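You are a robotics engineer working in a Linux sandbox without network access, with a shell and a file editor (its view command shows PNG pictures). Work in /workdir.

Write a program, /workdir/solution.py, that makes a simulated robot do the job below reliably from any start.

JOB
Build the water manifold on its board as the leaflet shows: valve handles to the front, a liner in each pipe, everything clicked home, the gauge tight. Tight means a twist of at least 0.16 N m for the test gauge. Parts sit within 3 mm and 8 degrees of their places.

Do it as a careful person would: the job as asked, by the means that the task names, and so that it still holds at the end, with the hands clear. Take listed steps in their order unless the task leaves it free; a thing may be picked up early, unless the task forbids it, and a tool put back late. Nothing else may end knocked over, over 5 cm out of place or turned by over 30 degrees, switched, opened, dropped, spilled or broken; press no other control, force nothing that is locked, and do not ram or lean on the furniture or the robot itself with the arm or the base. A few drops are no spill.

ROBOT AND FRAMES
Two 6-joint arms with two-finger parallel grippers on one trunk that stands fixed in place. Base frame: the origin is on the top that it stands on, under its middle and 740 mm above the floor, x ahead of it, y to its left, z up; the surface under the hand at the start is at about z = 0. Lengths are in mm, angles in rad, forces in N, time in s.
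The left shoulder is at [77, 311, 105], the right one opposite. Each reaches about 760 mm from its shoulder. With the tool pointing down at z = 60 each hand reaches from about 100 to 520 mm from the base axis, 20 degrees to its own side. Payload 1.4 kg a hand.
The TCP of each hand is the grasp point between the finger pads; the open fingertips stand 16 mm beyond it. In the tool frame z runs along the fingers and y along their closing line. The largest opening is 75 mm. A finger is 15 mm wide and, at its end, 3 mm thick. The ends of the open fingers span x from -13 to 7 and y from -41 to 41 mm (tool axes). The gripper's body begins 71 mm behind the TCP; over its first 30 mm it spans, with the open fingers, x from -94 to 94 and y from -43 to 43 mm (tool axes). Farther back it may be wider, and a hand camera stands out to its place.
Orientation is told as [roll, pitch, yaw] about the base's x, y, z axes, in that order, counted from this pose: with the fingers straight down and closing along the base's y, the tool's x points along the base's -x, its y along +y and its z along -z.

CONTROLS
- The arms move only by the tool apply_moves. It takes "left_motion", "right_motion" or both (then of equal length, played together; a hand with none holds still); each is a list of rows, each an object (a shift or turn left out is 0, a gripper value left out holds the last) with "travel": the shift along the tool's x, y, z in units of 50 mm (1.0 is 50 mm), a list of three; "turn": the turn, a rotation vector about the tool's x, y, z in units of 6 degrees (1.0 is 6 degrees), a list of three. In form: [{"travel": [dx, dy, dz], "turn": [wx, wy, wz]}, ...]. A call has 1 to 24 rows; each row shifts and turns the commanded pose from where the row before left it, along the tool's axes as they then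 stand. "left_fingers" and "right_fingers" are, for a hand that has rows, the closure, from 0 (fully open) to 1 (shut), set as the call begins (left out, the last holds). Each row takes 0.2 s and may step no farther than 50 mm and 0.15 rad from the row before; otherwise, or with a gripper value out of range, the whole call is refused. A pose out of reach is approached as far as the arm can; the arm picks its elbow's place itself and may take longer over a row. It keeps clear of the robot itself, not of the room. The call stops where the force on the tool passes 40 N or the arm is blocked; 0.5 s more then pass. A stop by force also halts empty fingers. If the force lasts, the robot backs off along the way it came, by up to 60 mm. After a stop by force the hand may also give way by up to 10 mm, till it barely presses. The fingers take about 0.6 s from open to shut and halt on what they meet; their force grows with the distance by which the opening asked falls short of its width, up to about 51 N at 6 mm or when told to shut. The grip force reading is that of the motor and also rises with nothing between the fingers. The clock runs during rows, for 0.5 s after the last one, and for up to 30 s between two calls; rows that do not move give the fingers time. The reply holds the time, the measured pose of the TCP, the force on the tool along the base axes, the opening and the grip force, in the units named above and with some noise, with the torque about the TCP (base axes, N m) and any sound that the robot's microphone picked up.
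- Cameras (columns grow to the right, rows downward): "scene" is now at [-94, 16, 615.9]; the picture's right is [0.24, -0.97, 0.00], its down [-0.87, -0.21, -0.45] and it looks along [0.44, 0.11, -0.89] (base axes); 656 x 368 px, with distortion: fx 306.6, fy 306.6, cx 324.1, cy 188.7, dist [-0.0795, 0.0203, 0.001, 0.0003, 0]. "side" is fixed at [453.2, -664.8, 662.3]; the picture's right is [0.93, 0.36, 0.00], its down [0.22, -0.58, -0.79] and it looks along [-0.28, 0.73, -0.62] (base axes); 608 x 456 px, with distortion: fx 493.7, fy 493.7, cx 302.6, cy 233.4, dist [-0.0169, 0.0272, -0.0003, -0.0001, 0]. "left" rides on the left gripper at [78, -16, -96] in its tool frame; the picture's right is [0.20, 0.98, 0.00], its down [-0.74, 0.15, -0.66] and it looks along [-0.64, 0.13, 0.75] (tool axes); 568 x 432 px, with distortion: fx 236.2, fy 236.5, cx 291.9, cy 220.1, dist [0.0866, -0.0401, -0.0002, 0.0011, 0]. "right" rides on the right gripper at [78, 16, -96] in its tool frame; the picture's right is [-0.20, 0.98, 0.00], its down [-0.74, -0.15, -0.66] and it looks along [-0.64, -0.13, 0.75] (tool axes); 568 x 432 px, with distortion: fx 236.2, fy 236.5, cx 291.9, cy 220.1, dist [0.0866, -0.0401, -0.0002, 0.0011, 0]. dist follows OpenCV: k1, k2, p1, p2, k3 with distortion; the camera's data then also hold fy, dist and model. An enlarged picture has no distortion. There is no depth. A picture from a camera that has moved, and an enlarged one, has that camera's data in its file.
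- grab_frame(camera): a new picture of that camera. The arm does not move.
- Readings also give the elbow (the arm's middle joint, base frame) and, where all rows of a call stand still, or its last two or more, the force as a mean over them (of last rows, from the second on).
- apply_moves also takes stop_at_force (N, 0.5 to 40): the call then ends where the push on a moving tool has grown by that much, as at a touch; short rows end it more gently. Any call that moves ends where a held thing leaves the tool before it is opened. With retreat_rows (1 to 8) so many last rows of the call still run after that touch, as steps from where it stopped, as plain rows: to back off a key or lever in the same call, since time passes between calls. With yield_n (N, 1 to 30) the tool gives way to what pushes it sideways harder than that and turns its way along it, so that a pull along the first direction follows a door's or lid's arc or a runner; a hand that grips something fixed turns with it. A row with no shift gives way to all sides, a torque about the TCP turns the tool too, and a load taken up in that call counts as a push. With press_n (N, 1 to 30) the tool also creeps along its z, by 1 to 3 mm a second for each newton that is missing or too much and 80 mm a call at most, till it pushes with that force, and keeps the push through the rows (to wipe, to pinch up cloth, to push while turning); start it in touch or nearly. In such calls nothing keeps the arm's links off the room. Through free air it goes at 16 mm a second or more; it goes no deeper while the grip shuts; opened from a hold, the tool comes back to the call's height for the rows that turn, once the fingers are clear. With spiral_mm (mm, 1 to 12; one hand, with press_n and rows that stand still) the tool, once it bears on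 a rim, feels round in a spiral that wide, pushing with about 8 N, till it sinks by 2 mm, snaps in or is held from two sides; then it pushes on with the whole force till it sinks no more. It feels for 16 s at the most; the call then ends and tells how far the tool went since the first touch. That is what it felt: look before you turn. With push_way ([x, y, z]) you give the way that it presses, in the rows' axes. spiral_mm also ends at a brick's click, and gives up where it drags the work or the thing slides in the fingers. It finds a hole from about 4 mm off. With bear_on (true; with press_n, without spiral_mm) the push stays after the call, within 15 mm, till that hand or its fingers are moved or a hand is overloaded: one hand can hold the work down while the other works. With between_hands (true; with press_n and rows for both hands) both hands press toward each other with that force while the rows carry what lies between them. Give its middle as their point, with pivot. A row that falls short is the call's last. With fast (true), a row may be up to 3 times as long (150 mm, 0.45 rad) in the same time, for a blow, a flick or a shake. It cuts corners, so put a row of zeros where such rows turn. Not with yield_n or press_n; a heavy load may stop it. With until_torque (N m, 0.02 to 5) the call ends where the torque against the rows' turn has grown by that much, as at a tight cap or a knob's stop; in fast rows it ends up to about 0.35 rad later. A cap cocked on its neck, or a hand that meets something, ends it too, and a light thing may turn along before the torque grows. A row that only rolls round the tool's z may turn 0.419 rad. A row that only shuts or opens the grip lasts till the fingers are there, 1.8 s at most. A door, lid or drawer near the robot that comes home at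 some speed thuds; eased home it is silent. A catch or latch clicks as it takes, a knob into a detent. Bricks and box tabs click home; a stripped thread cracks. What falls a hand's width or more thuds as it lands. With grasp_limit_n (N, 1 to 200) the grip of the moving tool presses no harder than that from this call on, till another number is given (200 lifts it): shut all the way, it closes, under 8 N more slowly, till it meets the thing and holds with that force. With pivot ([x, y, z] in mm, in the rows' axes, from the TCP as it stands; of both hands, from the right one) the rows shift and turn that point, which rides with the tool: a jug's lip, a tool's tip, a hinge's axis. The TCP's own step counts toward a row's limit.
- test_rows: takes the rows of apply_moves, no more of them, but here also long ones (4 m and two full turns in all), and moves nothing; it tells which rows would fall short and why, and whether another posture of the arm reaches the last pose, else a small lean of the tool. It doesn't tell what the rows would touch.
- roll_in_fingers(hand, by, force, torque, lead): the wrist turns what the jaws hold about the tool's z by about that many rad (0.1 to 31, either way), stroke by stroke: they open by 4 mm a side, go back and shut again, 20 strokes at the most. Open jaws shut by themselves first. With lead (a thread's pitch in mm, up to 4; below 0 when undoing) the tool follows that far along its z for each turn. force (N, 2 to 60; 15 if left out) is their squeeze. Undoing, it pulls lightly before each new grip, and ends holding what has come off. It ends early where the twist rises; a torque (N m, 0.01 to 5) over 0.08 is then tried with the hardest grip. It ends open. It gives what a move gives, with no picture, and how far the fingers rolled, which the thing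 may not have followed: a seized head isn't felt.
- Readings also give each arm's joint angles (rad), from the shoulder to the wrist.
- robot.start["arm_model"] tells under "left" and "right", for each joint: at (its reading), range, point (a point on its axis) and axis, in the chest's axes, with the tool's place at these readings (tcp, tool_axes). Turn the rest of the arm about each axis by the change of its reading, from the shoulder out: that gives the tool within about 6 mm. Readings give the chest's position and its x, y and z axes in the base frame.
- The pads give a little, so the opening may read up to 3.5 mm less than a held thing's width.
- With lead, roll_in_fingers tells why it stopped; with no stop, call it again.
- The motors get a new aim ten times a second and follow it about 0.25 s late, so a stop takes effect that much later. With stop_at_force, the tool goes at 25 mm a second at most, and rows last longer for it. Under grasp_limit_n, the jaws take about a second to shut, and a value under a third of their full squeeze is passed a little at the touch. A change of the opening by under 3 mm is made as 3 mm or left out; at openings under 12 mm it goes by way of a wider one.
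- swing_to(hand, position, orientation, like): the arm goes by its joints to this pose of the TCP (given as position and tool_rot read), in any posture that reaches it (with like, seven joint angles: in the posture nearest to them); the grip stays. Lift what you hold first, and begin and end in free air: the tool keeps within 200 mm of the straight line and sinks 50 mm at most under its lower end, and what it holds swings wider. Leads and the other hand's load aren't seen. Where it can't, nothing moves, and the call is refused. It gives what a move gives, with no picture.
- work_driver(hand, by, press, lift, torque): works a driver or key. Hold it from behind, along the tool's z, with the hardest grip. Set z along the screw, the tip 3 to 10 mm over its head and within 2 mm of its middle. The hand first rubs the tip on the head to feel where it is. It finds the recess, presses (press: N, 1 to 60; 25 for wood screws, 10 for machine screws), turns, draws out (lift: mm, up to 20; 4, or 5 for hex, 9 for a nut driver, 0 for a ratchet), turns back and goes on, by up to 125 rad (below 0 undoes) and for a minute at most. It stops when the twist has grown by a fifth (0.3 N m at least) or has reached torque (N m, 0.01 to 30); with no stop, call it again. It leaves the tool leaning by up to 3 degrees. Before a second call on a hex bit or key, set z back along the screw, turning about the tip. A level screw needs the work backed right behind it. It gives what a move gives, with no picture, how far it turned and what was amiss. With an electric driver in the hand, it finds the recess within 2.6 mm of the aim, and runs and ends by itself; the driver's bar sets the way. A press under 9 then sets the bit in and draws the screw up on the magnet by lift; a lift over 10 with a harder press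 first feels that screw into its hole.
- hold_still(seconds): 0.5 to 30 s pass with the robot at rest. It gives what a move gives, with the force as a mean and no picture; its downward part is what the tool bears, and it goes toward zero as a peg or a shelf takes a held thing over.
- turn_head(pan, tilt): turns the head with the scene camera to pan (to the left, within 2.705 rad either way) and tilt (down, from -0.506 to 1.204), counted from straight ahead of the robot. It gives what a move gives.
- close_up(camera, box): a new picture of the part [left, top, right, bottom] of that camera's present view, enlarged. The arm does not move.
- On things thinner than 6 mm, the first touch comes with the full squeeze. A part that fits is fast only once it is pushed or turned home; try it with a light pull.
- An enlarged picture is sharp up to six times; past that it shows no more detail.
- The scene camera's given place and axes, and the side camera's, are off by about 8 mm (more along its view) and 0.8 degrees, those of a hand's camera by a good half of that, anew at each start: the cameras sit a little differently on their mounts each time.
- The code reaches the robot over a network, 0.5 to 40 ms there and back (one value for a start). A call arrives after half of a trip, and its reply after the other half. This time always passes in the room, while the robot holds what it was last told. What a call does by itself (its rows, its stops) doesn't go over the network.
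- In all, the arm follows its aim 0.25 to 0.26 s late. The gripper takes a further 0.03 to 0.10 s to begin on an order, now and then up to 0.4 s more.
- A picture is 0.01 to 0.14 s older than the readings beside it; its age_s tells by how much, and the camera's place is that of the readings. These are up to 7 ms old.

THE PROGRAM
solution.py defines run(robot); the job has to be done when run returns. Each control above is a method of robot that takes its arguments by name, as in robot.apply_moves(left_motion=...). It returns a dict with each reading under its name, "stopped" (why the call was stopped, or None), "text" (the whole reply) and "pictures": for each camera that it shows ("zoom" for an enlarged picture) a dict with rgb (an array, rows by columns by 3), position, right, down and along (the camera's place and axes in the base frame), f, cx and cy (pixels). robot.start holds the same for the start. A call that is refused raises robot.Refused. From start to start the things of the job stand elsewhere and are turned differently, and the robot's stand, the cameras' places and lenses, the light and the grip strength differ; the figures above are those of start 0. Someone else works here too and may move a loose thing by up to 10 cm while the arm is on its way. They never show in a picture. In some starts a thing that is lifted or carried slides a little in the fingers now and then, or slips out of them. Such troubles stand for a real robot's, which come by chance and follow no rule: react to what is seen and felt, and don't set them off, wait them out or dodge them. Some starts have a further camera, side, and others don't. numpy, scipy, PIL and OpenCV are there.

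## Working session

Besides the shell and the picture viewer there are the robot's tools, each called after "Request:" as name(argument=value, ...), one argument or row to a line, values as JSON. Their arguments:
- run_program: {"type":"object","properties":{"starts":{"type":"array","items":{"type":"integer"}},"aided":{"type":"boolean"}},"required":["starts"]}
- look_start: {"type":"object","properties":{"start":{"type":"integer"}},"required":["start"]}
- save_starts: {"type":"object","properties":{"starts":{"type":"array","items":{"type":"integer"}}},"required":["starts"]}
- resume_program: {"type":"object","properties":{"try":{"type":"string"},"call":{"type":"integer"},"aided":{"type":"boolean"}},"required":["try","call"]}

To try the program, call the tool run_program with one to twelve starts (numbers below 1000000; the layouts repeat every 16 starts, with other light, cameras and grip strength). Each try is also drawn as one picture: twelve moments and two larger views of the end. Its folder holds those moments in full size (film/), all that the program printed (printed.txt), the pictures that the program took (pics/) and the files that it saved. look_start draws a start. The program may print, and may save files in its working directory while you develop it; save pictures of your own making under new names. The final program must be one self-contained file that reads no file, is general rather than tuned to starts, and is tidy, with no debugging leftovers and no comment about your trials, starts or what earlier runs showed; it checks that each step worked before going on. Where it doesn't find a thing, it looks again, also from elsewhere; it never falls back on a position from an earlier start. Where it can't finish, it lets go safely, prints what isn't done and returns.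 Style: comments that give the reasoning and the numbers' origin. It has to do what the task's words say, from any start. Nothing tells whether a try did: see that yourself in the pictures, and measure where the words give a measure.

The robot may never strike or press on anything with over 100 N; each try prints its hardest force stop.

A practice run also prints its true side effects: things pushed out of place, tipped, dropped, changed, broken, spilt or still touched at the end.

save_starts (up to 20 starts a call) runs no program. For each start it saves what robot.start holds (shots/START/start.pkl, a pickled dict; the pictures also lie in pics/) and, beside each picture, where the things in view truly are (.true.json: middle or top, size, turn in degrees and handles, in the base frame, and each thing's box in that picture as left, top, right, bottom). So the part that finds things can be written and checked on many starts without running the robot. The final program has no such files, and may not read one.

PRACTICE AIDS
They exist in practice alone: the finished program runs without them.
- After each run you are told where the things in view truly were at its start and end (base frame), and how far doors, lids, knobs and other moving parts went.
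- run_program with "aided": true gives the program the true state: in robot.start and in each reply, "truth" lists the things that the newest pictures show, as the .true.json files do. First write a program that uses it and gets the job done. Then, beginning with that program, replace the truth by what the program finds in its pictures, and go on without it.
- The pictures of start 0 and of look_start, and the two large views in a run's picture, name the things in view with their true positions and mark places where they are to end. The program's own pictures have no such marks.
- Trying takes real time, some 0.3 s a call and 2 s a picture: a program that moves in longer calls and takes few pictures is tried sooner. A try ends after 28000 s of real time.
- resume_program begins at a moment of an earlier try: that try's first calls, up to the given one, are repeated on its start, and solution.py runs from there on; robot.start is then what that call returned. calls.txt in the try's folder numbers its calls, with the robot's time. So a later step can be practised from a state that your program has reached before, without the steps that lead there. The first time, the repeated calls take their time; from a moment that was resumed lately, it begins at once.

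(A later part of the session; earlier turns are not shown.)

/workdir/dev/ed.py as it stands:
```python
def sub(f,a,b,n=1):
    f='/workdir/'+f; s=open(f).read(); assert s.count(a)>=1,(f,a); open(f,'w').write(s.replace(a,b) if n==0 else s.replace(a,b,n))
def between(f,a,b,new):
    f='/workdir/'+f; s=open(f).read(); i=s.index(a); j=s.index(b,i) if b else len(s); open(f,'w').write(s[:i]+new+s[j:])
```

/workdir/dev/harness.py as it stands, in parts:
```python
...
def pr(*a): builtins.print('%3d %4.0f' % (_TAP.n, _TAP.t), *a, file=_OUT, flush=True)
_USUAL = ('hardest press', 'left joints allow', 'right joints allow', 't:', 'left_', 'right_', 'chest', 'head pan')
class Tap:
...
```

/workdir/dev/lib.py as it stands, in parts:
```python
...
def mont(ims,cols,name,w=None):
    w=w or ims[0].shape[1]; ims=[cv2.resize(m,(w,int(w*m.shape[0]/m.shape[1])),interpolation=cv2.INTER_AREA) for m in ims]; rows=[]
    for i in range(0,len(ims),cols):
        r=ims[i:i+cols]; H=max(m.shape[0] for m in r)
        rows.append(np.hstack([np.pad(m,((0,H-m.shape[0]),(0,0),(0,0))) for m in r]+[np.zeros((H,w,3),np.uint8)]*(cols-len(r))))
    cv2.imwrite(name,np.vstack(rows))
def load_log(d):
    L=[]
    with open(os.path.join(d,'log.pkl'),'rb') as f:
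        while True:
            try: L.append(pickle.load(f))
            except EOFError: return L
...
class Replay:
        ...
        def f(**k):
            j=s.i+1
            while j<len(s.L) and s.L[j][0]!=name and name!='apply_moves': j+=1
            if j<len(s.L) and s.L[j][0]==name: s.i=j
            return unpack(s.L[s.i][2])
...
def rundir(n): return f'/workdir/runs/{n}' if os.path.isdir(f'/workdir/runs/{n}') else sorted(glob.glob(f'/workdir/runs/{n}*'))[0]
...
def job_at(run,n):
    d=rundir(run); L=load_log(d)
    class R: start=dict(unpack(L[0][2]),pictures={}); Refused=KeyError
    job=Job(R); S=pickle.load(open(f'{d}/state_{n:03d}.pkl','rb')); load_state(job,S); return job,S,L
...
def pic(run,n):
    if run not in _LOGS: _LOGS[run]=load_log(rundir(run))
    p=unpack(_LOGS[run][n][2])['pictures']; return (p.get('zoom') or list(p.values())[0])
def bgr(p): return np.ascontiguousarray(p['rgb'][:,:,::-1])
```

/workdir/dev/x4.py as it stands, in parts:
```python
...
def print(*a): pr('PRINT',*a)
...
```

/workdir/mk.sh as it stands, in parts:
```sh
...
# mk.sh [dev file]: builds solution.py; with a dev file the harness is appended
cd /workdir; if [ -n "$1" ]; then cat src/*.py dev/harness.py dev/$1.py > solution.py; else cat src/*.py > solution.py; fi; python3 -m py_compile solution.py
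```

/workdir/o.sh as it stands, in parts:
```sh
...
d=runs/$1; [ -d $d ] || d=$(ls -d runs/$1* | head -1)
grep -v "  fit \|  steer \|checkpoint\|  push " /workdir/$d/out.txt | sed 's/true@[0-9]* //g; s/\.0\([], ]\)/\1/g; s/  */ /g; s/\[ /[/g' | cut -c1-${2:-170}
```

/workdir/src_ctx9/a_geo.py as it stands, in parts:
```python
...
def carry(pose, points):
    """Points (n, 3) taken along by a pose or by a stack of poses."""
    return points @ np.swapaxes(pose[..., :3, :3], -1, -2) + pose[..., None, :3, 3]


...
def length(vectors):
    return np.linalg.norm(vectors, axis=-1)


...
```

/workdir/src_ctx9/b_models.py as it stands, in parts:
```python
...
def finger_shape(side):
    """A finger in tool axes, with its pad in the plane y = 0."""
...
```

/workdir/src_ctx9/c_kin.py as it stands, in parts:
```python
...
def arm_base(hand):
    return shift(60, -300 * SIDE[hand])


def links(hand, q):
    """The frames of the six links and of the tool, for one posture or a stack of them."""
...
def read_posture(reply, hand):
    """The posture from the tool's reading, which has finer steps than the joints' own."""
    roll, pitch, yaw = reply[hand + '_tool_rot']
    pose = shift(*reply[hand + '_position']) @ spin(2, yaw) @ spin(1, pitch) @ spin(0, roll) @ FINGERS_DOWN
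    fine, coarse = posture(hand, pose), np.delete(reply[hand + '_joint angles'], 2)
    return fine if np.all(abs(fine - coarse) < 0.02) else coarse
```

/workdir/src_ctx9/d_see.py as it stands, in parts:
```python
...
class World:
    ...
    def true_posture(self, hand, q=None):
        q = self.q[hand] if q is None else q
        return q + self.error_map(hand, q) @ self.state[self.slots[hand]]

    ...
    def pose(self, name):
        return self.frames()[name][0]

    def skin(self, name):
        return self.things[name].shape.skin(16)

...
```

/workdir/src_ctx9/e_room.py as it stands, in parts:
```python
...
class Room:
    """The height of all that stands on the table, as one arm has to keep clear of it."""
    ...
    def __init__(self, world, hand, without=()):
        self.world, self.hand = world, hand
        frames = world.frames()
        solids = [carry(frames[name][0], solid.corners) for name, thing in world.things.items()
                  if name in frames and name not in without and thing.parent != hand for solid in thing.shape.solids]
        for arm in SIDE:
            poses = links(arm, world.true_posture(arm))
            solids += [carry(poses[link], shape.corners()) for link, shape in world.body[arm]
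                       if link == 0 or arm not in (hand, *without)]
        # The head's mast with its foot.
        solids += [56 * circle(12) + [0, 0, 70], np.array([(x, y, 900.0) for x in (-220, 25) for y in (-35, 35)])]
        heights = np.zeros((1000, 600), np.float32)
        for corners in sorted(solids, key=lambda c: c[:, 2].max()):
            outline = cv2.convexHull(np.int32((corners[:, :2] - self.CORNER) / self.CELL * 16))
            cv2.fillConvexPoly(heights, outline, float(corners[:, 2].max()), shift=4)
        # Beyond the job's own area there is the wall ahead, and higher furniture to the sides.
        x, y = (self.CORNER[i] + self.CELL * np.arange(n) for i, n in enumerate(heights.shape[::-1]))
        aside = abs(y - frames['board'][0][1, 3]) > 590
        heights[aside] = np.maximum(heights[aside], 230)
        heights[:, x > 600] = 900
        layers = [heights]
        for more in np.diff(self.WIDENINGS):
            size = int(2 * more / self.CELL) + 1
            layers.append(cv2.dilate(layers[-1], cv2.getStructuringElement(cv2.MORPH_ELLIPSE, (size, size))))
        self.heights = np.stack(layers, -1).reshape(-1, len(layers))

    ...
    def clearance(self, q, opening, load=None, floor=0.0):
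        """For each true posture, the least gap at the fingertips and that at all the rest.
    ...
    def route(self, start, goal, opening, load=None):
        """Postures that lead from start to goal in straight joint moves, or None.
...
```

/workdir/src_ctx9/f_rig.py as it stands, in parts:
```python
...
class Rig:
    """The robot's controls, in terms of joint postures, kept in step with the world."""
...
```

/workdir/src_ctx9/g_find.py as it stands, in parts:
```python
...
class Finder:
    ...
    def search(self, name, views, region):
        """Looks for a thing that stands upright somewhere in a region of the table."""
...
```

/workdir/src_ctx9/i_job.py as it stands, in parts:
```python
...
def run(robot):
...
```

```bash
cd /workdir && python3 - <<'E'
exec(open('dev/ed.py').read())
sub('dev/harness.py',"_USUAL = ('hardest press',","_USUAL = ('stops so far', 'hardest press',")
sub('src/e_room.py',"if name in frames and name not in without and thing.parent != hand for solid","if name in frames and name not in without and thing.parent not in (hand, *without[1:]) for solid")
E
cat > s.sh <<'E'
#!/bin/bash
# s.sh run[_startN]: only what is out of the ordinary
for d in runs/$1*; do echo "== $d"; grep -v "  fit \|  steer \|checkpoint\|  push \| sight \| cross \| lowered\| pressed 1\| heard: snap\( |.*\)*$\|>> [a-z_]* stops so far\| aim (\| plan \| picked \|[0-9] HOME " $d/out.txt | sed 's/true@.*//; s/\.0\([], ]\)/\1/g; s/  */ /g; s/\[ /[/g' | cut -c1-${2:-140} | uniq -f2 -c | sed 's/^ *1 //' | head -${3:-30}; done
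E
chmod +x s.sh; awk '$1>=222 && $1<=279' runs/034_start2/out.txt | grep "push\|sight\|lowered\|heard" | cut -c1-150; awk '$1>=670 && $1<=686' runs/034_start1/out.txt | grep -v "fit " | cut -c1-330
```

```text
222  349 sight off [ 1.2 -0.1 17.5 -2.9 -5.4  3.1] hold [ 4.2  0.9 -0.6  0.9 -2.8 -0.9] true@222 [246.0, 247.0, 115.0] yaw -89.0 tilt 2 z [81.0, 148.0
226  352 sight off [  1.7   0.2  24.8   0.1  -1.  -10.2] hold [ 4.2  0.9 -0.7  0.9 -2.7 -1.2] true@226 [247.0, 247.0, 122.0] yaw -89.0 tilt 2 z [88.0,
232  357 sight off [  2.4  -0.2  17.2  -4.2 -12.7  -2.8] hold [ 4.4  0.9 -0.8  0.9 -2.8 -1.2] true@232 [247.0, 247.0, 115.0] yaw -89.0 tilt 2 z [81.0,
233  359 lowered off [  2.   -1.2  17.1  -4.5 -13.6  -0.7]
234  360   push [1.8, -0.7, 17.5] [-0.01, -0.32, 0.06] [ 0.9 -0.5 16.6]
235  361   push [0.3, -0.7, 20.8] [0.01, -0.3, 0.04] [ 0.5 -0.1 16.5]
236  362   push [0.6, -0.2, 26.7] [0.02, -0.42, 0.0] [-0.4 -0.2 13.3]
237  362   push [-1.1, -0.3, 27.7] [0.12, -0.54, 0.02] [-1.4  0.1 12.9]
238  363   push [-0.7, -1.1, 25.0] [0.0, -0.25, -0.01] [-6.9  0.4  3.1]
239  364   push [-3.2, -0.1, 28.6] [-0.18, -0.52, -0.04] [-8.1  1.2  1.6]
240  365   push [-3.0, -0.8, 32.0] [-0.09, -0.58, -0.01] [-8.3  1.4  1.3]
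241  366   push [0.2, -1.6, 34.9] [-0.02, -0.45, -0.06] [-8.3  1.4  1.3]
242  367   push [0.3, -0.6, 37.8] [-0.05, -0.51, -0.16] [-8.3  1.3  1.1]
243  368   push [-1.4, 0.0, 2.4] [0.01, 0.01, -0.06] [-8.7  0.2  5.3]
261  390 sight off [  2.8   0.   47.9 -18.6 -72.8  51.2] hold [-1.8 -0.4  0.9 -0.5  1.1  4.1] true@261 [249.0, 248.0, 142.0] yaw -89.0 tilt 4 z [107.0
263  392 sight off [ 1.6 -0.3 24.7 -5.5 -9.2 -1.1] hold [-1.5 -0.3  0.6 -0.5  1.1  3.9] true@263 [249.0, 247.0, 119.0] yaw -92.0 tilt 0 z [86.0, 152.0
271  398 sight off [  0.8  -0.3  14.3   3.4 -14.6   0.2] hold [-1.3 -0.5  1.1 -0.6  0.6  4. ] true@271 [249.0, 247.0, 108.0] yaw -92.0 tilt 1 z [75.0,
272  400 lowered off [  0.8   0.4  13.4  -1.1 -12.    2.7]
273  401   push [1.1, -1.3, 9.0] [0.0, -0.04, 0.01] [0.2 0.5 6.2]
274  402   push [2.0, -1.0, 15.1] [-0.09, 0.02, 0.01] [0.4 0.7 5.8]
275  403   push [1.2, 0.1, 18.1] [-0.03, -0.06, 0.03] [0.4 0.3 4.8]
276  404   push [0.3, 0.4, 22.3] [-0.08, -0.09, 0.08] [0.2 0.4 4.1]
277  405 >> apply_moves heard: snap | stops so far: 1, the hardest at 40 N
277  405   push [-0.2, 0.3, 21.4] [-0.32, -0.22, 0.05] [ 0.2  0.1 -1.6]
278  406   push [-2.8, 0.7, -2.8] [-0.07, -0.08, -0.02] [0.3 0.4 0.4]
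670  883 HOME red cap off [ 0.2 -0.2  0.5  1.3  0.4 -0. ] 
670  883 == checkpoint red cap done
670  883 plan blue cap left 2.08 pitch 20 blue pipe 
672  887 plan blue cap left 2.08 pitch 20 blue pipe 
674  890 >> apply_moves left hand out of reach, approached as far as the arm can: row 4 (row 4: the arm would meet the robot's body; short by 10.0 mm and 0.0 rad)
675  891 >> apply_moves left hand out of reach, approached as far as the arm can: row 2 (row 2: the arm would meet the robot's body; short by 4.0 mm and 0.0 rad)
676  892 >> apply_moves left hand out of reach, approached as far as the arm can: row 2 (row 2: the arm would meet the robot's body; short by 7.0 mm and 0.0 rad)
677  893 >> apply_moves left hand out of reach, approached as far as the arm can: row 2 (row 2: the arm would meet the robot's body; short by 6.0 mm and 0.0 rad)
678  894 >> apply_moves left hand out of reach, approached as far as the arm can: row 2 (row 2: the arm would meet the robot's body; short by 6.0 mm and 0.0 rad)
679  895 >> apply_moves left hand out of reach, approached as far as the arm can: row 2 (row 2: the arm would meet the robot's body; short by 6.0 mm and 0.0 rad)
682  897 >> apply_moves left hand out of reach, approached as far as the arm can: row 2 (row 2: the arm can't take that pose from this posture; short by 4.0 mm and 0.0 rad)
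685  899 picked blue cap width 23.8 hold [  0.2   0.5 -15.   -0.5  -0.5  -0. ]
685  899 == checkpoint blue cap picked
```

```bash
cd /workdir && awk '$1>=200 && $1<=261' runs/034_start2/out.txt | grep -v "push" | sed 's/true@[0-9]* //; s/\.0\([], ]\)/\1/g; s/  */ /g; s/\[ /[/g' | grep -v "stops so far" | cut -c1-190; ls runs/034_start2 | tr '\n' ' ' | cut -c1-600
```

```text
202 329 fit left strain 1.6 red valve 74/75/78
202 329 picked red valve width 25.2 hold [-0.3 0.7 1. 0.6 -0.3 -0.6]
202 329 == checkpoint red valve picked
204 333 fit left strain 1.5 board 43/91/94; bar 76/83/86; gauge 100/88/97; first clamp 76/76/97; second clamp 28/79/74; white valve 46/89/95
204 333 fit left strain 0.5 red valve 74/70/79
204 333 fit left strain 0.4 red valve 74/70/78
204 333 fit left strain 0.7 red valve 74/69/78
204 333 fit left strain 0.9 red valve 74/77/79
204 333 fit left strain 1.3 red valve 81/39/87
204 333 sight off [5.8 1.5 47.8 -18.8 -72. -4.9] hold [-0.7 0.7 1.1 0.7 -0. -0.6] [252, 249, 142] yaw -90 tilt 4 z [108, 177] est [252.3 242.7 141.8]
207 336 fit left strain 1.5 board 50/90/98; bar 66/85/88; gauge 100/90/97; first clamp 70/82/96; white valve 47/89/95
207 336 fit left strain 0.6 red valve 74/68/80
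207 336 fit left strain 1.2 red valve 76/74/76
207 336 fit left strain 0.4 red valve 72/82/80
207 336 fit left strain 2.3 red valve 72/80/80
207 336 fit left strain 1.9 red valve 72/80/80
207 336 sight off [3.5 1.2 23.3 7.5 -54. -4.6] hold [4. 0.9 -0. 0.9 -3. -1.2] [247, 248, 120] yaw -89 tilt 1 z [86, 153] est [250.6 241.7 117.5]
215 343 fit left strain 1.2 board 53/90/97; bar 65/87/83; gauge 100/86/97; first clamp 70/82/89; white valve 47/88/82
215 343 fit left strain 0.7 red valve 72/70/84
215 343 fit left strain 0.3 red valve 72/69/84
215 343 fit left strain 0.4 red valve 72/69/84
215 343 fit left strain 2.5 red valve 72/67/82
215 343 fit left strain 1.7 red valve 74/66/81
215 343 sight off [0.6 0.4 17.6 -0.6 -5.9 1.6] hold [4.1 0.9 -0.5 0.9 -2.8 -1. ] [245, 247, 115] yaw -89 tilt 2 z [81, 148] est [249.2 241. 112.1]
218 345 fit left strain 0.8 board 54/92/97; bar 68/85/86; gauge 100/88/97; first clamp 72/80/92; white valve 58/87/85
218 345 fit left strain 0.3 red valve 72/71/83
218 345 fit left strain 0.3 red valve 72/72/83
218 345 fit left strain 1.2 red valve 72/76/83
218 345 fit left strain 1.1 red valve 72/71/83
218 345 fit left strain 2.9 red valve 72/70/83
218 345 sight off [0.5 0.3 25.2 -1.8 -2.7 0.4] hold [4.2 0.9 -0.6 0.9 -2.8 -1. ] [246, 247, 123] yaw -89 tilt 2 z [89, 156] est [249.2 241. 119.7]
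222 349 fit left strain 1 board 53/92/97; bar 65/86/84; gauge 100/88/97; first clamp 70/80/89; white valve 45/86/80
222 349 fit left strain 0.2 red valve 72/65/83
222 349 fit left strain 0.3 red valve 72/71/83
222 349 fit left strain 0.3 red valve 72/72/83
222 349 fit left strain 2.1 red valve 74/73/83
222 349 fit left strain 1.4 red valve 45/48/74
222 349 sight off [1.2 -0.1 17.5 -2.9 -5.4 3.1] hold [4.2 0.9 -0.6 0.9 -2.8 -0.9] [246, 247, 115] yaw -89 tilt 2 z [81, 148] est [249.8 240.6 112. ]
226 352 fit left strain 0.8 board 54/92/98; bar 68/84/88; gauge 100/87/97; first clamp 71/80/89; white valve 54/90/83
226 352 fit left strain 0.4 red valve 72/73/82
226 352 sight off [1.7 0.2 24.8 0.1 -1. -10.2] hold [4.2 0.9 -0.7 0.9 -2.7 -1.2] [247, 247, 122] yaw -89 tilt 2 z [88, 156] est [250.4 240.8 119.4]
232 357 fit left strain 1.3 board 52/92/97; bar 65/85/85; gauge 100/90/97; first clamp 70/78/90; white valve 42/88/77
232 357 fit left strain 0.3 red valve 72/73/81
232 357 sight off [2.4 -0.2 17.2 -4.2 -12.7 -2.8] hold [4.4 0.9 -0.8 0.9 -2.8 -1.2] [247, 247, 115] yaw -89 tilt 2 z [81, 148] est [250.7 240.5 111.6]
233 359 lowered off [2. -1.2 17.1 -4.5 -13.6 -0.7]
243 368 pressed 0
248 372 fit left strain 2.2 board 54/90/98; bar 68/83/87; pipe rack 18/83/75; gauge 100/91/97; first clamp 77/81/92; second clamp 48/83/82; red valve 100/40/41; white valve 61/90/96
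248 372 fit left strain 1.1 board 54/91/98; bar 68/83/87; pipe rack 18/86/75; gauge 100/91/97; first clamp 77/82/92; second clamp 48/83/82; white valve 61/90/96
248 372 fit left strain 2.9 red valve 100/52/60
248 372 NOT HOME red valve off [-0.3 0. 0.9 -2.7 -19.7 -10.5] [242, 247, 106] yaw -88 tilt 13 z [70, 143] est [247.8 240.7 95.3]
248 372 plan red valve left 0.44 pitch 5 bar [242, 247, 106] yaw -88 tilt 13 z [70, 143] est [247.8 240.7 95.3]
251 375 fit left strain 1.5 board 49/89/98; bar 68/85/86; gauge 100/91/97; first clamp 75/77/94; second clamp 33/76/89; red valve 100/43/62; white valve 52/91/95
251 375 fit left strain 1 board 50/89/98; bar 68/84/86; gauge 100/90/97; first clamp 75/77/94; second clamp 33/76/89; white valve 52/91/95
251 375 fit left strain 1.2 red valve 100/42/62
251 375 fit left strain 0.9 red valve 58/42/95
251 375 fit left strain 1.1 red valve 62/46/93
251 375 fit left strain 1.3 red valve 72/48/88
251 375 fit left strain 1.8 red valve 82/37/79
251 375 fit left strain 2 red valve 96/49/60
251 375 fit left strain 1.5 red valve 96/47/66
251 375 fit left strain 1.9 red valve 93/32/81
251 375 fit left strain 1.8 red valve 96/41/83
251 375 fit left strain 1.2 red valve 80/35/74
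251 375 fit left strain 3 red valve 100/82/86
251 375 fit left strain 3 red valve 100/82/86
251 375 fit left strain 1.7 red valve 60/40/52
251 375 fit left strain 1.1 red valve 92/42/71
251 375 fit left strain 2.6 red valve 100/47/76
252 375 fit left strain 2.7 red valve 100/33/78
252 375 fit left strain 3.2 red valve 100/78/90
252 375 fit left strain 3.4 red valve 100/86/90
252 375 fit left strain 2.4 red valve 89/20/73
252 375 fit left strain 2.1 red valve 77/20/81
252 375 fit left strain 1.5 red valve 54/26/90
252 375 fit left strain 1.5 red valve 96/30/71
252 375 fit left strain 1.2 red valve 100/26/72
252 375 fit left strain 1.3 red valve 93/23/46
252 375 fit left strain 3.1 red valve 70/18/63
252 375 fit left strain 2.5 red valve 76/17/66
252 375 fit left strain 2.5 red valve 100/51/79
252 375 plan red valve left 0.51 pitch 5 bar [242, 247, 106] yaw -88 tilt 13 z [70, 143] est [243.6 241.4 105.7]
259 388 fit left strain 1.4 red valve 74/76/70
259 388 picked red valve width 25.2 hold [0.8 -0.3 -1.1 -0.4 0.6 1.2]
259 388 == checkpoint red valve picked
261 390 fit left strain 1.9 board 45/89/98; bar 76/83/86; gauge 100/88/97; first clamp 75/77/95; second clamp 26/80/86; white valve 48/88/95
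261 390 fit left strain 1.3 red valve 75/69/77
261 390 fit left strain 0.9 red valve 75/78/76
261 390 fit left strain 0.6 red valve 75/76/78
261 390 fit left strain 1.1 red valve 75/75/81
261 390 fit left strain 2.3 red valve 75/82/78
261 390 sight off [2.8 0. 47.9 -18.6 -72.8 51.2] hold [-1.8 -0.4 0.9 -0.5 1.1 4.1] [249, 248, 142] yaw -89 tilt 4 z [107, 176] est [249.2 241.3 141.9]
calls.txt film film.png fit_000.jpg fit_002.jpg fit_005.jpg fit_007.jpg fit_008.jpg fit_010.jpg fit_011.jpg fit_012.jpg fit_013.jpg fit_016.jpg fit_023.jpg fit_025.jpg fit_027.jpg fit_035.jpg fit_043.jpg fit_045.jpg fit_052.jpg fit_054.jpg fit_056.jpg fit_062.jpg fit_074.jpg fit_076.jpg fit_083.jpg fit_085.jpg fit_089.jpg fit_097.jpg fit_100.jpg fit_107.jpg fit_118.jpg fit_120.jpg fit_127.jpg fit_129.jpg fit_131.jpg fit_137.jpg fit_193.jpg fit_195.jpg fit_202.jpg fit_204.jpg fit_207.jpg fit_215.jpg fit_218.jpg fit_222.jpg fit_226.jpg fit_232.jpg fit_248.jpg fit_251.jpg fit_252.jpg fit_259.jpg 
```

```bash
cd /workdir && cat > /tmp/v.py <<'E'
exec(open('/workdir/dev/lib.py').read())
ims=[]
for n in (204,207):
    m=cv2.imread(f'/workdir/runs/034_start2/fit_{n:03d}.jpg'); ims.append(cv2.resize(m[250:560,300:620],None,fx=2,fy=2,interpolation=cv2.INTER_CUBIC))
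p=bgr(pic('034_start2',207)); ims.append(cv2.resize(p[156:350,187:387],(640,620),interpolation=cv2.INTER_CUBIC))
mont(ims,3,'/workdir/view/a.png')
E
python3 /tmp/v.py
```

```text
(no output)
```

View /workdir/view/a.png

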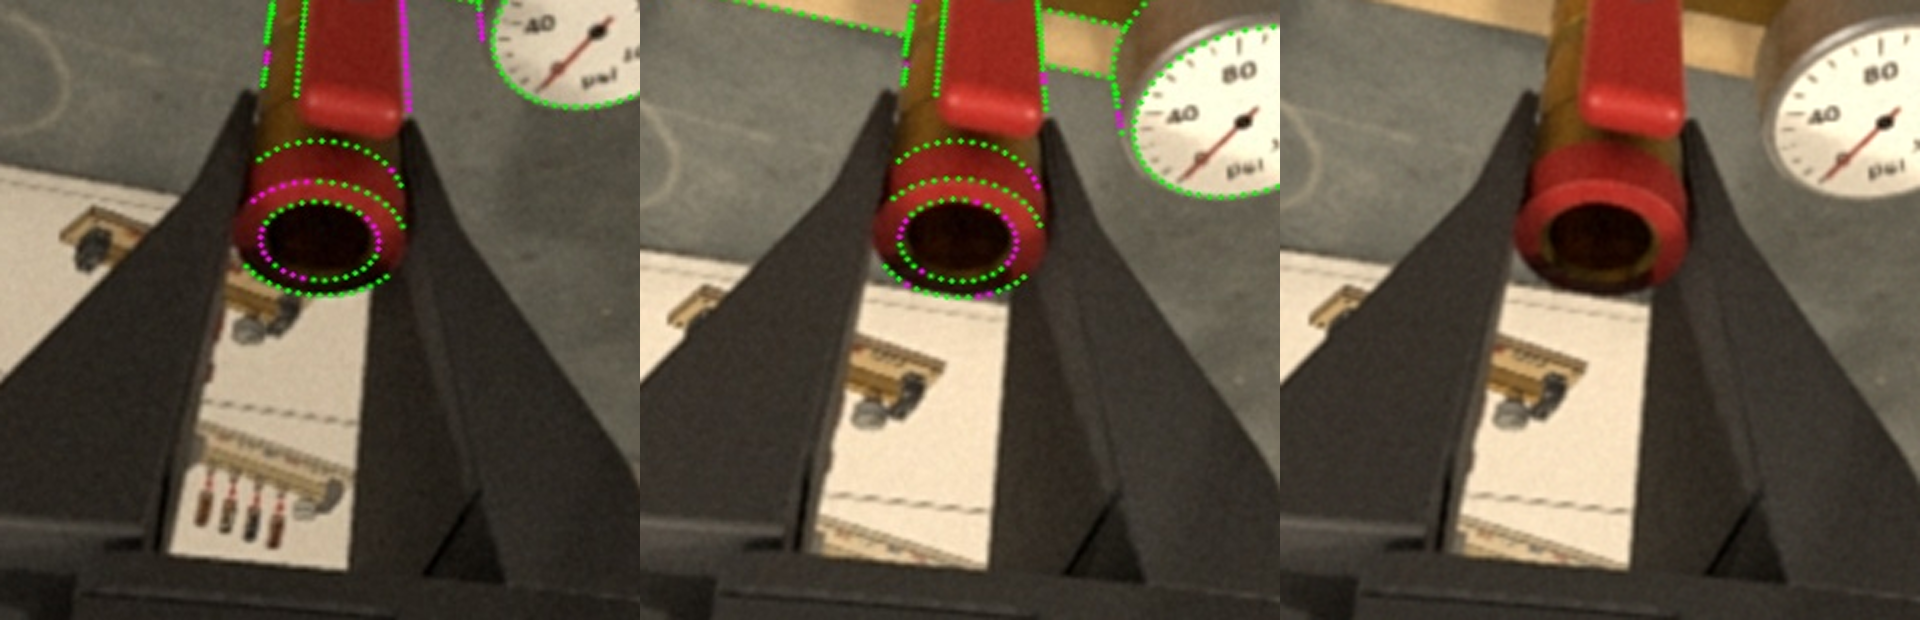

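```bash
cd /workdir && f(){ awk -v a=$2 -v b=$3 '$1>=a && $1<=b' runs/$1/out.txt | grep "$4" | sed 's/true@[0-9]* //g; s/\.0\([], ]\)/\1/g; s/  */ /g; s/\[ /[/g; s/z \[[^]]*\] //g' | cut -c1-170; }; f 034_start1 86 123 "sight\|lowered\|HOME"; f 034_start2 83 118 "sight\|lowered\|HOME";  f 034_start1 373 405 "sight\|lowered\|HOME\|cross"; f 034_start1 571 600 "sight\|cross\|aim\|fit.*liner [0-9/]*$"; grep -h "hold" runs/034_start1/out.txt | sed 's/.*picked \([a-z]* [a-z]*\).*hold/\1 hold/; s/.*sight.*hold/hold/; s/true.*//' | python3 -c "
import sys,re,numpy as np
last=None
for l in sys.stdin:
    v=np.array([float(x) for x in re.search(r'\[(.*?)\]',l).group(1).split()])
    if not l.startswith('hold'): name=l.split('hold')[0]; last=np.zeros(6)
    if abs(v-last)[[0,2,4]].max()>2.2: print(name,(v-last).round(1))
    last=v"
```

```text
 88 132 sight off [2.7 1.4 42.5 -0.1 -20.1 -2.3] hold [-0.6 -0.1 1.1 0.3 0.3 -0.2] [258, -17, 106] yaw -90 tilt 1 est [259.8 -17.9 106.9]
 90 133 sight off [-0. -0.3 17.3 -4.9 -6.2 -3.6] hold [-0.7 -0.1 1.2 0.3 0.3 -0.3] [255, -18, 81] yaw -90 tilt 1 est [257. -19.6 81.8]
 98 140 sight off [0.4 -2. 12.8 -19.2 -10.6 -5.3] hold [-0.6 -0. 1. 0.2 0.2 -0.4] [256, -20, 77] yaw -90 tilt 1 est [257.4 -21.1 77.3]
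102 143 sight off [0.3 -0.6 16.1 0.9 -1.8 2.7] hold [-0.5 -0.1 1. 0.2 0.2 -0.4] [255, -18, 80] yaw -90 tilt 0 est [257.3 -19.8 80.7]
110 149 sight off [-0.2 -0.1 3.2 2.2 2.6 0.1] hold [-0.6 -0.1 1.2 0.2 0.4 -0.5] [255, -18, 67] yaw -90 tilt 0 est [256.8 -19.4 67.7]
111 151 lowered off [-0.3 -0.8 2.8 -9.3 -1.6 -1.3]
123 162 HOME second clamp off [-0. -0. 1.1 -1.4 -0. -0. ] [255, -18, 65] yaw -90 tilt 0 est [257. -19.3 65.7]
 85 131 sight off [2.5 5.3 37.8 2.2 -55.6 -3.8] hold [-0.3 -0.1 -3. 0.2 -1.4 -0.1] [257, 37, 102] yaw -90 tilt 3 est [255.1 30.6 102.1]
 89 134 sight off [0. -0.8 16.8 -1.7 -6.5 -4.1] hold [-0.2 -0.1 -3.1 0.2 -1.6 -0.2] [255, 31, 81] yaw -90 tilt 1 est [252.9 24.5 81.1]
 97 141 sight off [1.6 -0.6 12.5 -13.3 -8.9 2. ] hold [-0.2 -0.2 -3.1 0.2 -1.5 -0.2] [256, 32, 77] yaw -90 tilt 1 est [254.5 24.8 76.9]
100 143 sight off [0.6 -1.5 15.8 -1.6 -8. -0.9] hold [-0. -0.1 -3.3 0.2 -1.7 -0.3] [255, 31, 80] yaw -90 tilt 0 est [253.4 23.8 80.3]
107 149 sight off [0. -0.3 4.4 -2.9 2.1 -0.5] hold [-0.3 -0.2 -3. 0.1 -1.3 -0.2] [255, 32, 69] yaw -90 tilt 0 est [252.9 25.1 68.9]
108 150 lowered off [-0.2 -1.1 2.1 -3.7 -2.5 -0.4]
118 160 HOME second clamp off [0.1 -0.1 1.1 -2.5 1.6 0. ] [255, 32, 65] yaw -90 tilt 0 est [253. 25.2 65.6]
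375 536 sight off [0.5 4.2 45.3 -2.3 -44.6 3. ] hold [-0.7 -0. 1.3 0. 0.7 -0. ] [255, 144, 193] yaw -44 tilt 2 est [257.7 141.2 193.7]
379 539 sight off [1.1 -0.1 24.1 -7. 3.3 -1.9] hold [-0.8 -0.1 1.3 -0.1 1. -0. ] [257, 141, 172] yaw -44 tilt 0 est [259.4 138.6 172.4]
380 539 cross off [1.3 0.2 23.9 -8.4 6. -1.7] [257, 141, 172] yaw -44 tilt 0 est [259.5 139.1 172.2] [249, 141, 94] yaw -88 tilt 0 est [251.4 139.2 94.5]
386 545 sight off [0.2 0.2 20.3 -0.2 -8.6 1.2] hold [-1.1 -0.1 1.3 -0.2 1.7 -0. ] [256, 141, 168] yaw -44 tilt 2 est [258.3 138.6 168.5]
388 546 sight off [-0. 0.3 27.4 -0.6 -7.4 1.6] hold [-1. -0.1 1.3 -0.3 1.7 -0. ] [256, 141, 175] yaw -44 tilt 1 est [258.4 139. 175.7]
389 546 cross off [0.2 0.6 27.4 0.1 -14. 1.6] [256, 141, 175] yaw -44 tilt 1 est [258.4 139. 175.7] [249, 141, 94] yaw -88 tilt 0 est [251.4 139.4 94.4]
393 550 sight off [-0. -0.1 12.7 1.2 -6.1 0.8] hold [-0.6 0. 1.2 -0.1 1. -0. ] [256, 141, 161] yaw -44 tilt 1 est [258.2 138.8 160.9]
396 554 lowered off [-0.5 0.6 1.5 4.9 -9.2 1.5]
405 562 HOME blue pipe off [-0.1 -0.2 -0. -10.4 17.4 0. ] [256, 141, 148] yaw -44 tilt 0 est [258.3 139.6 148.1]
571 736 fit right strain 0.8 orange liner 76/97/78
573 740 fit right strain 1.1 orange liner 78/67/65
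573 740 fit right strain 1 orange liner 79/67/69
573 740 fit right strain 1.5 orange liner 98/57/90
573 740 fit right strain 0.8 orange liner 72/52/83
573 740 fit right strain 0.8 orange liner 75/49/79
573 740 sight off [7.4 1.7 45.1 190.3 -888.5 74.7] hold [8.2 1.2 -2.5 10.4 -45.3 4.4] [255, 29, 229] yaw -33 tilt 5 est [259.6 27.7 223.1]
573 740 aim None
574 742 aim None
576 748 fit right strain 1 orange liner 97/38/72
576 748 fit right strain 0.4 orange liner 98/40/71
576 748 fit right strain 0.8 orange liner 77/59/86
576 748 fit right strain 1.6 orange liner 76/63/89
576 748 fit right strain 0.4 orange liner 96/30/82
576 748 sight off [6.1 2.5 51.9 -183. 849.6 -82.1] hold [2.9 0.3 -1.8 0.5 7.5 2.5] [308, -382, 61] yaw -64 tilt 44 est [312.6 -383.9 58.2]
576 748 aim None
579 756 fit right strain 0.7 orange liner 78/58/72
579 756 fit right strain 1.6 orange liner 79/71/77
579 756 fit right strain 2 orange liner 55/73/80
579 756 fit right strain 1.7 orange liner 78/72/78
579 756 fit right strain 3.1 orange liner 77/53/89
579 756 sight off [2.5 -7.7 39.9 -3.3 -112.2 62.1] hold [1.7 0.3 -1. 1.7 0.4 6.2] [139, -18, 50] yaw -19 tilt 6 est [142. -18.7 49.9]
591 771 fit right strain 2.8 board 61/77/84; bar 35/73/86; first clamp 68/44/83; second clamp 100/80/97; red valve 47/66/79; red pipe 13/76/63; white valve 15/73/50; oran
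591 771 fit right strain 2.8 board 61/78/84; bar 35/73/86; second clamp 100/80/97; red valve 47/66/77; red pipe 13/76/63; white valve 15/73/50; orange valve 79/59/61; ora
591 771 fit right strain 0.5 orange liner 94/38/91
591 771 fit right strain 0.1 orange liner 100/86/80
591 771 fit right strain 1.5 orange liner 74/40/97
591 771 fit right strain 1 orange liner 94/38/92
591 771 fit right strain 2.2 orange liner 94/41/78
591 771 fit right strain 2.4 orange liner 95/43/92
591 771 fit right strain 1.9 orange liner 100/47/87
591 771 fit right strain 1.2 orange liner 64/48/90
591 771 fit right strain 3.2 orange liner 89/43/94
591 771 fit right strain 3.8 orange liner 95/29/95
592 771 fit right strain 0.4 orange liner 100/89/83
592 771 fit right strain 1.4 orange liner 100/38/55
592 771 fit right strain 1 orange liner 83/35/94
592 771 fit right strain 2.2 orange liner 92/37/94
599 783 fit right strain 1.6 orange liner 73/93/90
gauge width  [  0.6  -0.2 -16.1  -0.1  -0.9  -0. ]
white valve  [ 2.5  0.1 -0.5  0.1 -2.   0.1]
red pipe  [-2.1  2.7  2.3  0.9  1.1 -0. ]
red liner  [-0.1  1.4  0.4  1.8  2.8  0. ]
orange liner  [  7.1   0.9  -2.2  10.2 -45.3   4.4]
orange liner  [-5.3 -0.9  0.7 -9.9 52.8 -1.9]
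orange liner  [-1.2  0.   0.8  1.2 -7.1  3.7]
red cap  [-0.1  1.3 -2.7  4.1  1.1  0. ]
red cap  [ 0.4 -2.1  4.5 -2.2 -0.1  0. ]
blue cap  [  0.2   0.5 -15.   -0.5  -0.5  -0. ]
orange cap  [ 0.7 -1.1  2.3 -0.6 -0.2  0. ]
```

```bash
cd /workdir && cat > /tmp/v.py <<'E'
exec(open('/workdir/dev/lib.py').read())
L=load_log(rundir('034_start1'))
for n in (672,673,674,675,679,680,681,682):
    r=L[n][2]
    if 'left_position' in r: print(n,L[n][0],r['left_position'],r['left_tool_rot'],r['left_joint angles'],r['left_elbow'],r['left_force'])
job,S,L=job_at('034_start1',670); w=job.world
print(w.pose('blue cap')[:3,3])
q=read_posture(L[675][2],'left'); P=links('left',q)
print([p[:3,3].round() for p in P])
for link,shape in w.body['left']:
    pts=carry(P[link],shape.skin(10)); d=length(pts[:,:2]-[60,300]); k=d.argmin(); print(link,'to own base',d[k].round(),pts[k].round(), 'mast',length(pts[:,:2]).min().round())
print(L[0][2]['arm_model'].keys() if 'arm_model' in L[0][2] else '')
E
python3 /tmp/v.py; grep -l "robot's body" runs/*/out.txt | tr '\n' ' '; sed -n 1,40p src/d_see.py >/dev/null; grep -n "self.body" -A3 src/d_see.py | head -8
```

```text
673 apply_moves [129.5, -217.5, 109.6] [-0.01, -0.44, -1.075] [1.456, 0.862, 0.0, 0.67, 1.194, 1.719, 0.347] [84.8, 81.1, 277.0] [0.5, -4.3, 1.4]
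674 apply_moves [128.8, -219.3, 65.0] [-0.009, -0.436, -1.075] [1.457, 0.824, 0.0, 0.918, 0.988, 1.721, 0.349] [83.9, 87.8, 285.0] [0.5, -3.0, 0.4]
675 apply_moves [129.7, -217.8, 55.7] [-0.007, -0.431, -1.075] [1.456, 0.819, 0.0, 0.96, 0.955, 1.721, 0.349] [83.9, 87.8, 285.0] [-0.3, -4.7, 0.2]
679 apply_moves [130.6, -216.3, 50.6] [-0.012, -0.434, -1.071] [1.452, 0.805, 0.0, 1.007, 0.918, 1.716, 0.347] [84.9, 91.1, 288.0] [0.4, -3.8, 0.2]
680 apply_moves [130.9, -216.4, 50.5] [-0.018, -0.436, -1.07] [1.45, 0.801, 0.0, 1.014, 0.911, 1.712, 0.347] [85.0, 91.9, 288.9] [-1.3, -3.2, 0.2]
681 apply_moves [132.3, -221.8, 78.3] [-0.021, -0.443, -1.068] [1.449, 0.836, 0.0, 0.845, 1.038, 1.712, 0.347] [86.0, 86.1, 282.0] [-1.3, 11.5, -2.9]
682 apply_moves [134.3, -229.6, 113.4] [-0.018, -0.445, -1.07] [1.449, 1.035, 0.0, 0.326, 1.358, 1.716, 0.344] [90.0, 55.0, 239.9] [-1.2, 6.0, -0.4]
[ 141.127 -199.168   -0.002]
[array([ 60., 300.,   0.]), array([ 62., 280., 105.]), array([ 84.,  88., 285.]), array([ 113., -162.,  293.]), array([ 117., -191.,  225.]), array([ 117., -191.,  225.]), array([ 130., -218.,   56.])]
1 to own base 2.0 [ 58. 299.  90.] mast 72.0
2 to own base 172.0 [ 83. 129. 283.] mast 56.0
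3 to own base 419.0 [ 108. -117.  311.] mast 140.0
3 to own base 510.0 [ 142. -203.  266.] mast 227.0
0 to own base 0.0 [ 60. 300. 140.] mast 254.0
6 to own base 454.0 [ 105. -152.  238.] mast 184.0
6 to own base 392.0 [ 57. -92. 106.] mast 108.0
dict_keys(['left', 'right'])
runs/030_start0/out.txt runs/032_start5/out.txt runs/034_start1/out.txt 188:        self.body = {hand: [(1, link_shape((-28, 28), 32, (-25, 295))), (2, link_shape((-40, 280), 38, (-10, 95))),
189-                            (3, link_shape((-35, 100), 38, (-35, 35))), (3, link_shape((42, 106), 32, (30, 100))),
190-                            (0, post_shape(52, 140)), (6, palm_shape()), (6, camera_shape(side))]
191-                     for hand, side in SIDE.items()}
--
309:            for link, shape in self.body[hand][:-1 if hand == camera else None]:
310-                yield hand, shape, poses[link], 2.0
311-
```

```bash
cd /workdir && cat > /tmp/v.py <<'E'
exec(open('/workdir/dev/lib.py').read())
W=World()
def near(hand,q):
    P=links(hand,q); o=arm_base('left' if hand=='right' else 'right')[:2,3]; s=''
    parts=[(l,sh.skin(10)) for l,sh in W.body[hand] if l>0]+[(6,np.vstack([finger_shape(k).skin(8)+[0,k*20,0] for k in (-1,1)]))]
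    for nm,(link,pts) in zip('up fore wr mot palm cam fing'.split(),parts):
        pts=carry(P[link],pts); m=pts[length(pts[:,:2]).argmin()]; d=length(pts[:,:2]-o); 
        s+=' %s m%.0f(%.0f,%.0f,%.0f)'%(nm,length(m[:2]),*m) if length(m[:2])<125 else ''
        s+=' %s o%.0f(z%.0f)'%(nm,d.min(),pts[d.argmin(),2]) if d.min()<125 else ''
    return s
for run in ('030_start0','032_start5','034_start1'):
    L=load_log(rundir(run))
    for n,l in enumerate(L):
        t=l[2].get('text','')
        if "robot's body" in t:
            hand=t.split(' hand out of reach')[0].split()[-1]
            print(run,n,hand,np.round(l[2][hand+'_position']),t.split("body;")[1][:22],near(hand,read_posture(l[2],hand)), 'other',np.round(l[2][('left' if hand=='right' else 'right')+'_joint angles'],1)[:2])
print(L[0][2]['text'][:10], {k:v for k,v in L[0][2].items() if k not in ('pictures','truth','text','arm_model')}.keys())
E
python3 /tmp/v.py
```

```text
030_start0 91 right [  78. -132.   26.]  short by 3.0 mm and 0  mot m63(17,-61,177) palm m96(52,-80,112) fing m114(57,-98,115) other [-2.2  0.6]
032_start5 261 left [140. 376. 109.]  short by 8.0 mm and 0  other [-2.3  0.6]
034_start1 674 left [ 129. -219.   65.]  short by 10.0 mm and   up m71(57,42,285) fore m55(55,6,342) fore o95(z331) wr o66(z224) mot o35(z253) palm o42(z160) cam m109(56,-94,114) cam o117(z181) fing o60(z163) other [-2.2  0.6]
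034_start1 675 left [ 130. -218.   56.]  short by 4.0 mm and 0  up m72(57,43,286) fore m56(56,7,330) fore o94(z320) wr o67(z215) mot o37(z243) palm o43(z151) cam m108(57,-92,106) cam o119(z172) fing o61(z153) other [-2.2  0.6]
034_start1 676 left [ 130. -218.   55.]  short by 7.0 mm and 0  up m72(57,44,287) fore m56(56,7,330) fore o95(z319) wr o67(z214) mot o37(z242) palm o43(z150) cam m108(57,-92,104) cam o119(z171) fing o61(z152) other [-2.2  0.6]
034_start1 677 left [ 130. -217.   53.]  short by 6.0 mm and 0  up m73(58,45,288) fore m57(56,6,340) fore o96(z316) wr o69(z212) mot o38(z233) palm o45(z148) cam m108(57,-91,102) cam o120(z169) fing o63(z150) other [-2.2  0.6]
034_start1 678 left [ 130. -216.   51.]  short by 6.0 mm and 0  up m74(58,46,289) fore m57(57,6,340) fore o96(z314) wr o69(z210) mot o38(z231) palm o45(z146) cam m107(57,-91,100) cam o121(z167) fing o63(z149) other [-2.2  0.6]
034_start1 679 left [ 131. -216.   51.]  short by 6.0 mm and 0  up m74(58,46,289) fore m57(56,8,330) fore o96(z314) wr o69(z210) mot o39(z231) palm o45(z146) cam m108(58,-91,100) cam o121(z167) fing o63(z148) other [-2.2  0.6]
t: 0.0
lef dict_keys(['stopped', 't', 'left_position', 'left_tool_rot', 'left_force', 'left_wrist_torque', 'left_gripper_width', 'left_gripper_force', 'left_joint angles', 'left_elbow', 'right_position', 'right_tool_rot', 'right_force', 'right_wrist_torque', 'right_gripper_width', 'right_gripper_force', 'right_joint angles', 'right_elbow', 'chest position', 'chest axes', 'head pan, tilt'])
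```

```bash
cd /workdir && cat > /tmp/v.py <<'E'
exec(open('/workdir/dev/lib.py').read())
job,S,L=job_at('034_start1',617); w=job.world
room=Room(w,'right'); s=w.true_posture('right'); g=w.true_posture('right',Rig.PARKED)
print(s,w.pose('right')[:3,3], room.clearance(np.array([s,g]),w.opening['right'],None,66))
for k in range(6):
    t=time.time(); r=room.route(s,g,w.opening['right']); print(r and np.round(r,2),'%.1f'%(time.time()-t))
q=np.linspace(s,g,25); print(np.minimum(*room.clearance(q,27,None,66)).round())
E
OMP_NUM_THREADS=1 python3 /tmp/v.py
```

```text
[ 1.02   0.28   1.116  1.342  1.553 -0.032] [256.252  22.791 222.213] (array([13.456, 28.   ]), array([28., 15.]))
[[-0.59  0.09  1.07  0.76  1.65 -0.2 ]
 [-2.48  0.07  1.08  0.77  1.59  0.06]
 [-2.25  0.6   0.71  0.52  1.61 -0.02]] 2.2
[[-0.97  0.41  0.75  0.67  1.28 -0.12]
 [-2.47  0.47  0.81  0.36  1.39  0.15]
 [-2.25  0.6   0.71  0.52  1.61 -0.02]] 1.7
None 2.5
[[-0.7   0.1   0.95  0.73  1.83  0.07]
 [-2.31  0.23  0.97  0.3   1.56  0.2 ]
 [-2.25  0.6   0.71  0.52  1.61 -0.02]] 1.8
[[-0.05  0.27  0.94  0.85  1.57 -0.16]
 [-2.3   0.51  0.83  0.54  1.47  0.05]
 [-2.25  0.6   0.71  0.52  1.61 -0.02]] 0.7
None 2.3
[13. 28. 28. 28. 28. 28. 28. 28. 28. 21.  8. 13. 18. 19. 18. 18. 17. 16. 14. 13. 11. 10.  8.  7. 15.]
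```

```bash
cd /workdir && cat > /tmp/v.py <<'E'
exec(open('/workdir/dev/lib.py').read())
ims=[]
for n in (204,207):
    m=cv2.imread(f'/workdir/runs/034_start2/fit_{n:03d}.jpg'); ims.append(cv2.resize(m[150:410,390:540],None,fx=3,fy=3,interpolation=cv2.INTER_CUBIC))
    p=bgr(pic('034_start2',n)); ims.append(cv2.resize(p[94:256,244:338],(450,780),interpolation=cv2.INTER_CUBIC))
mont(ims,4,'/workdir/view/a.png')
E
python3 /tmp/v.py
```

```text
(no output)
```

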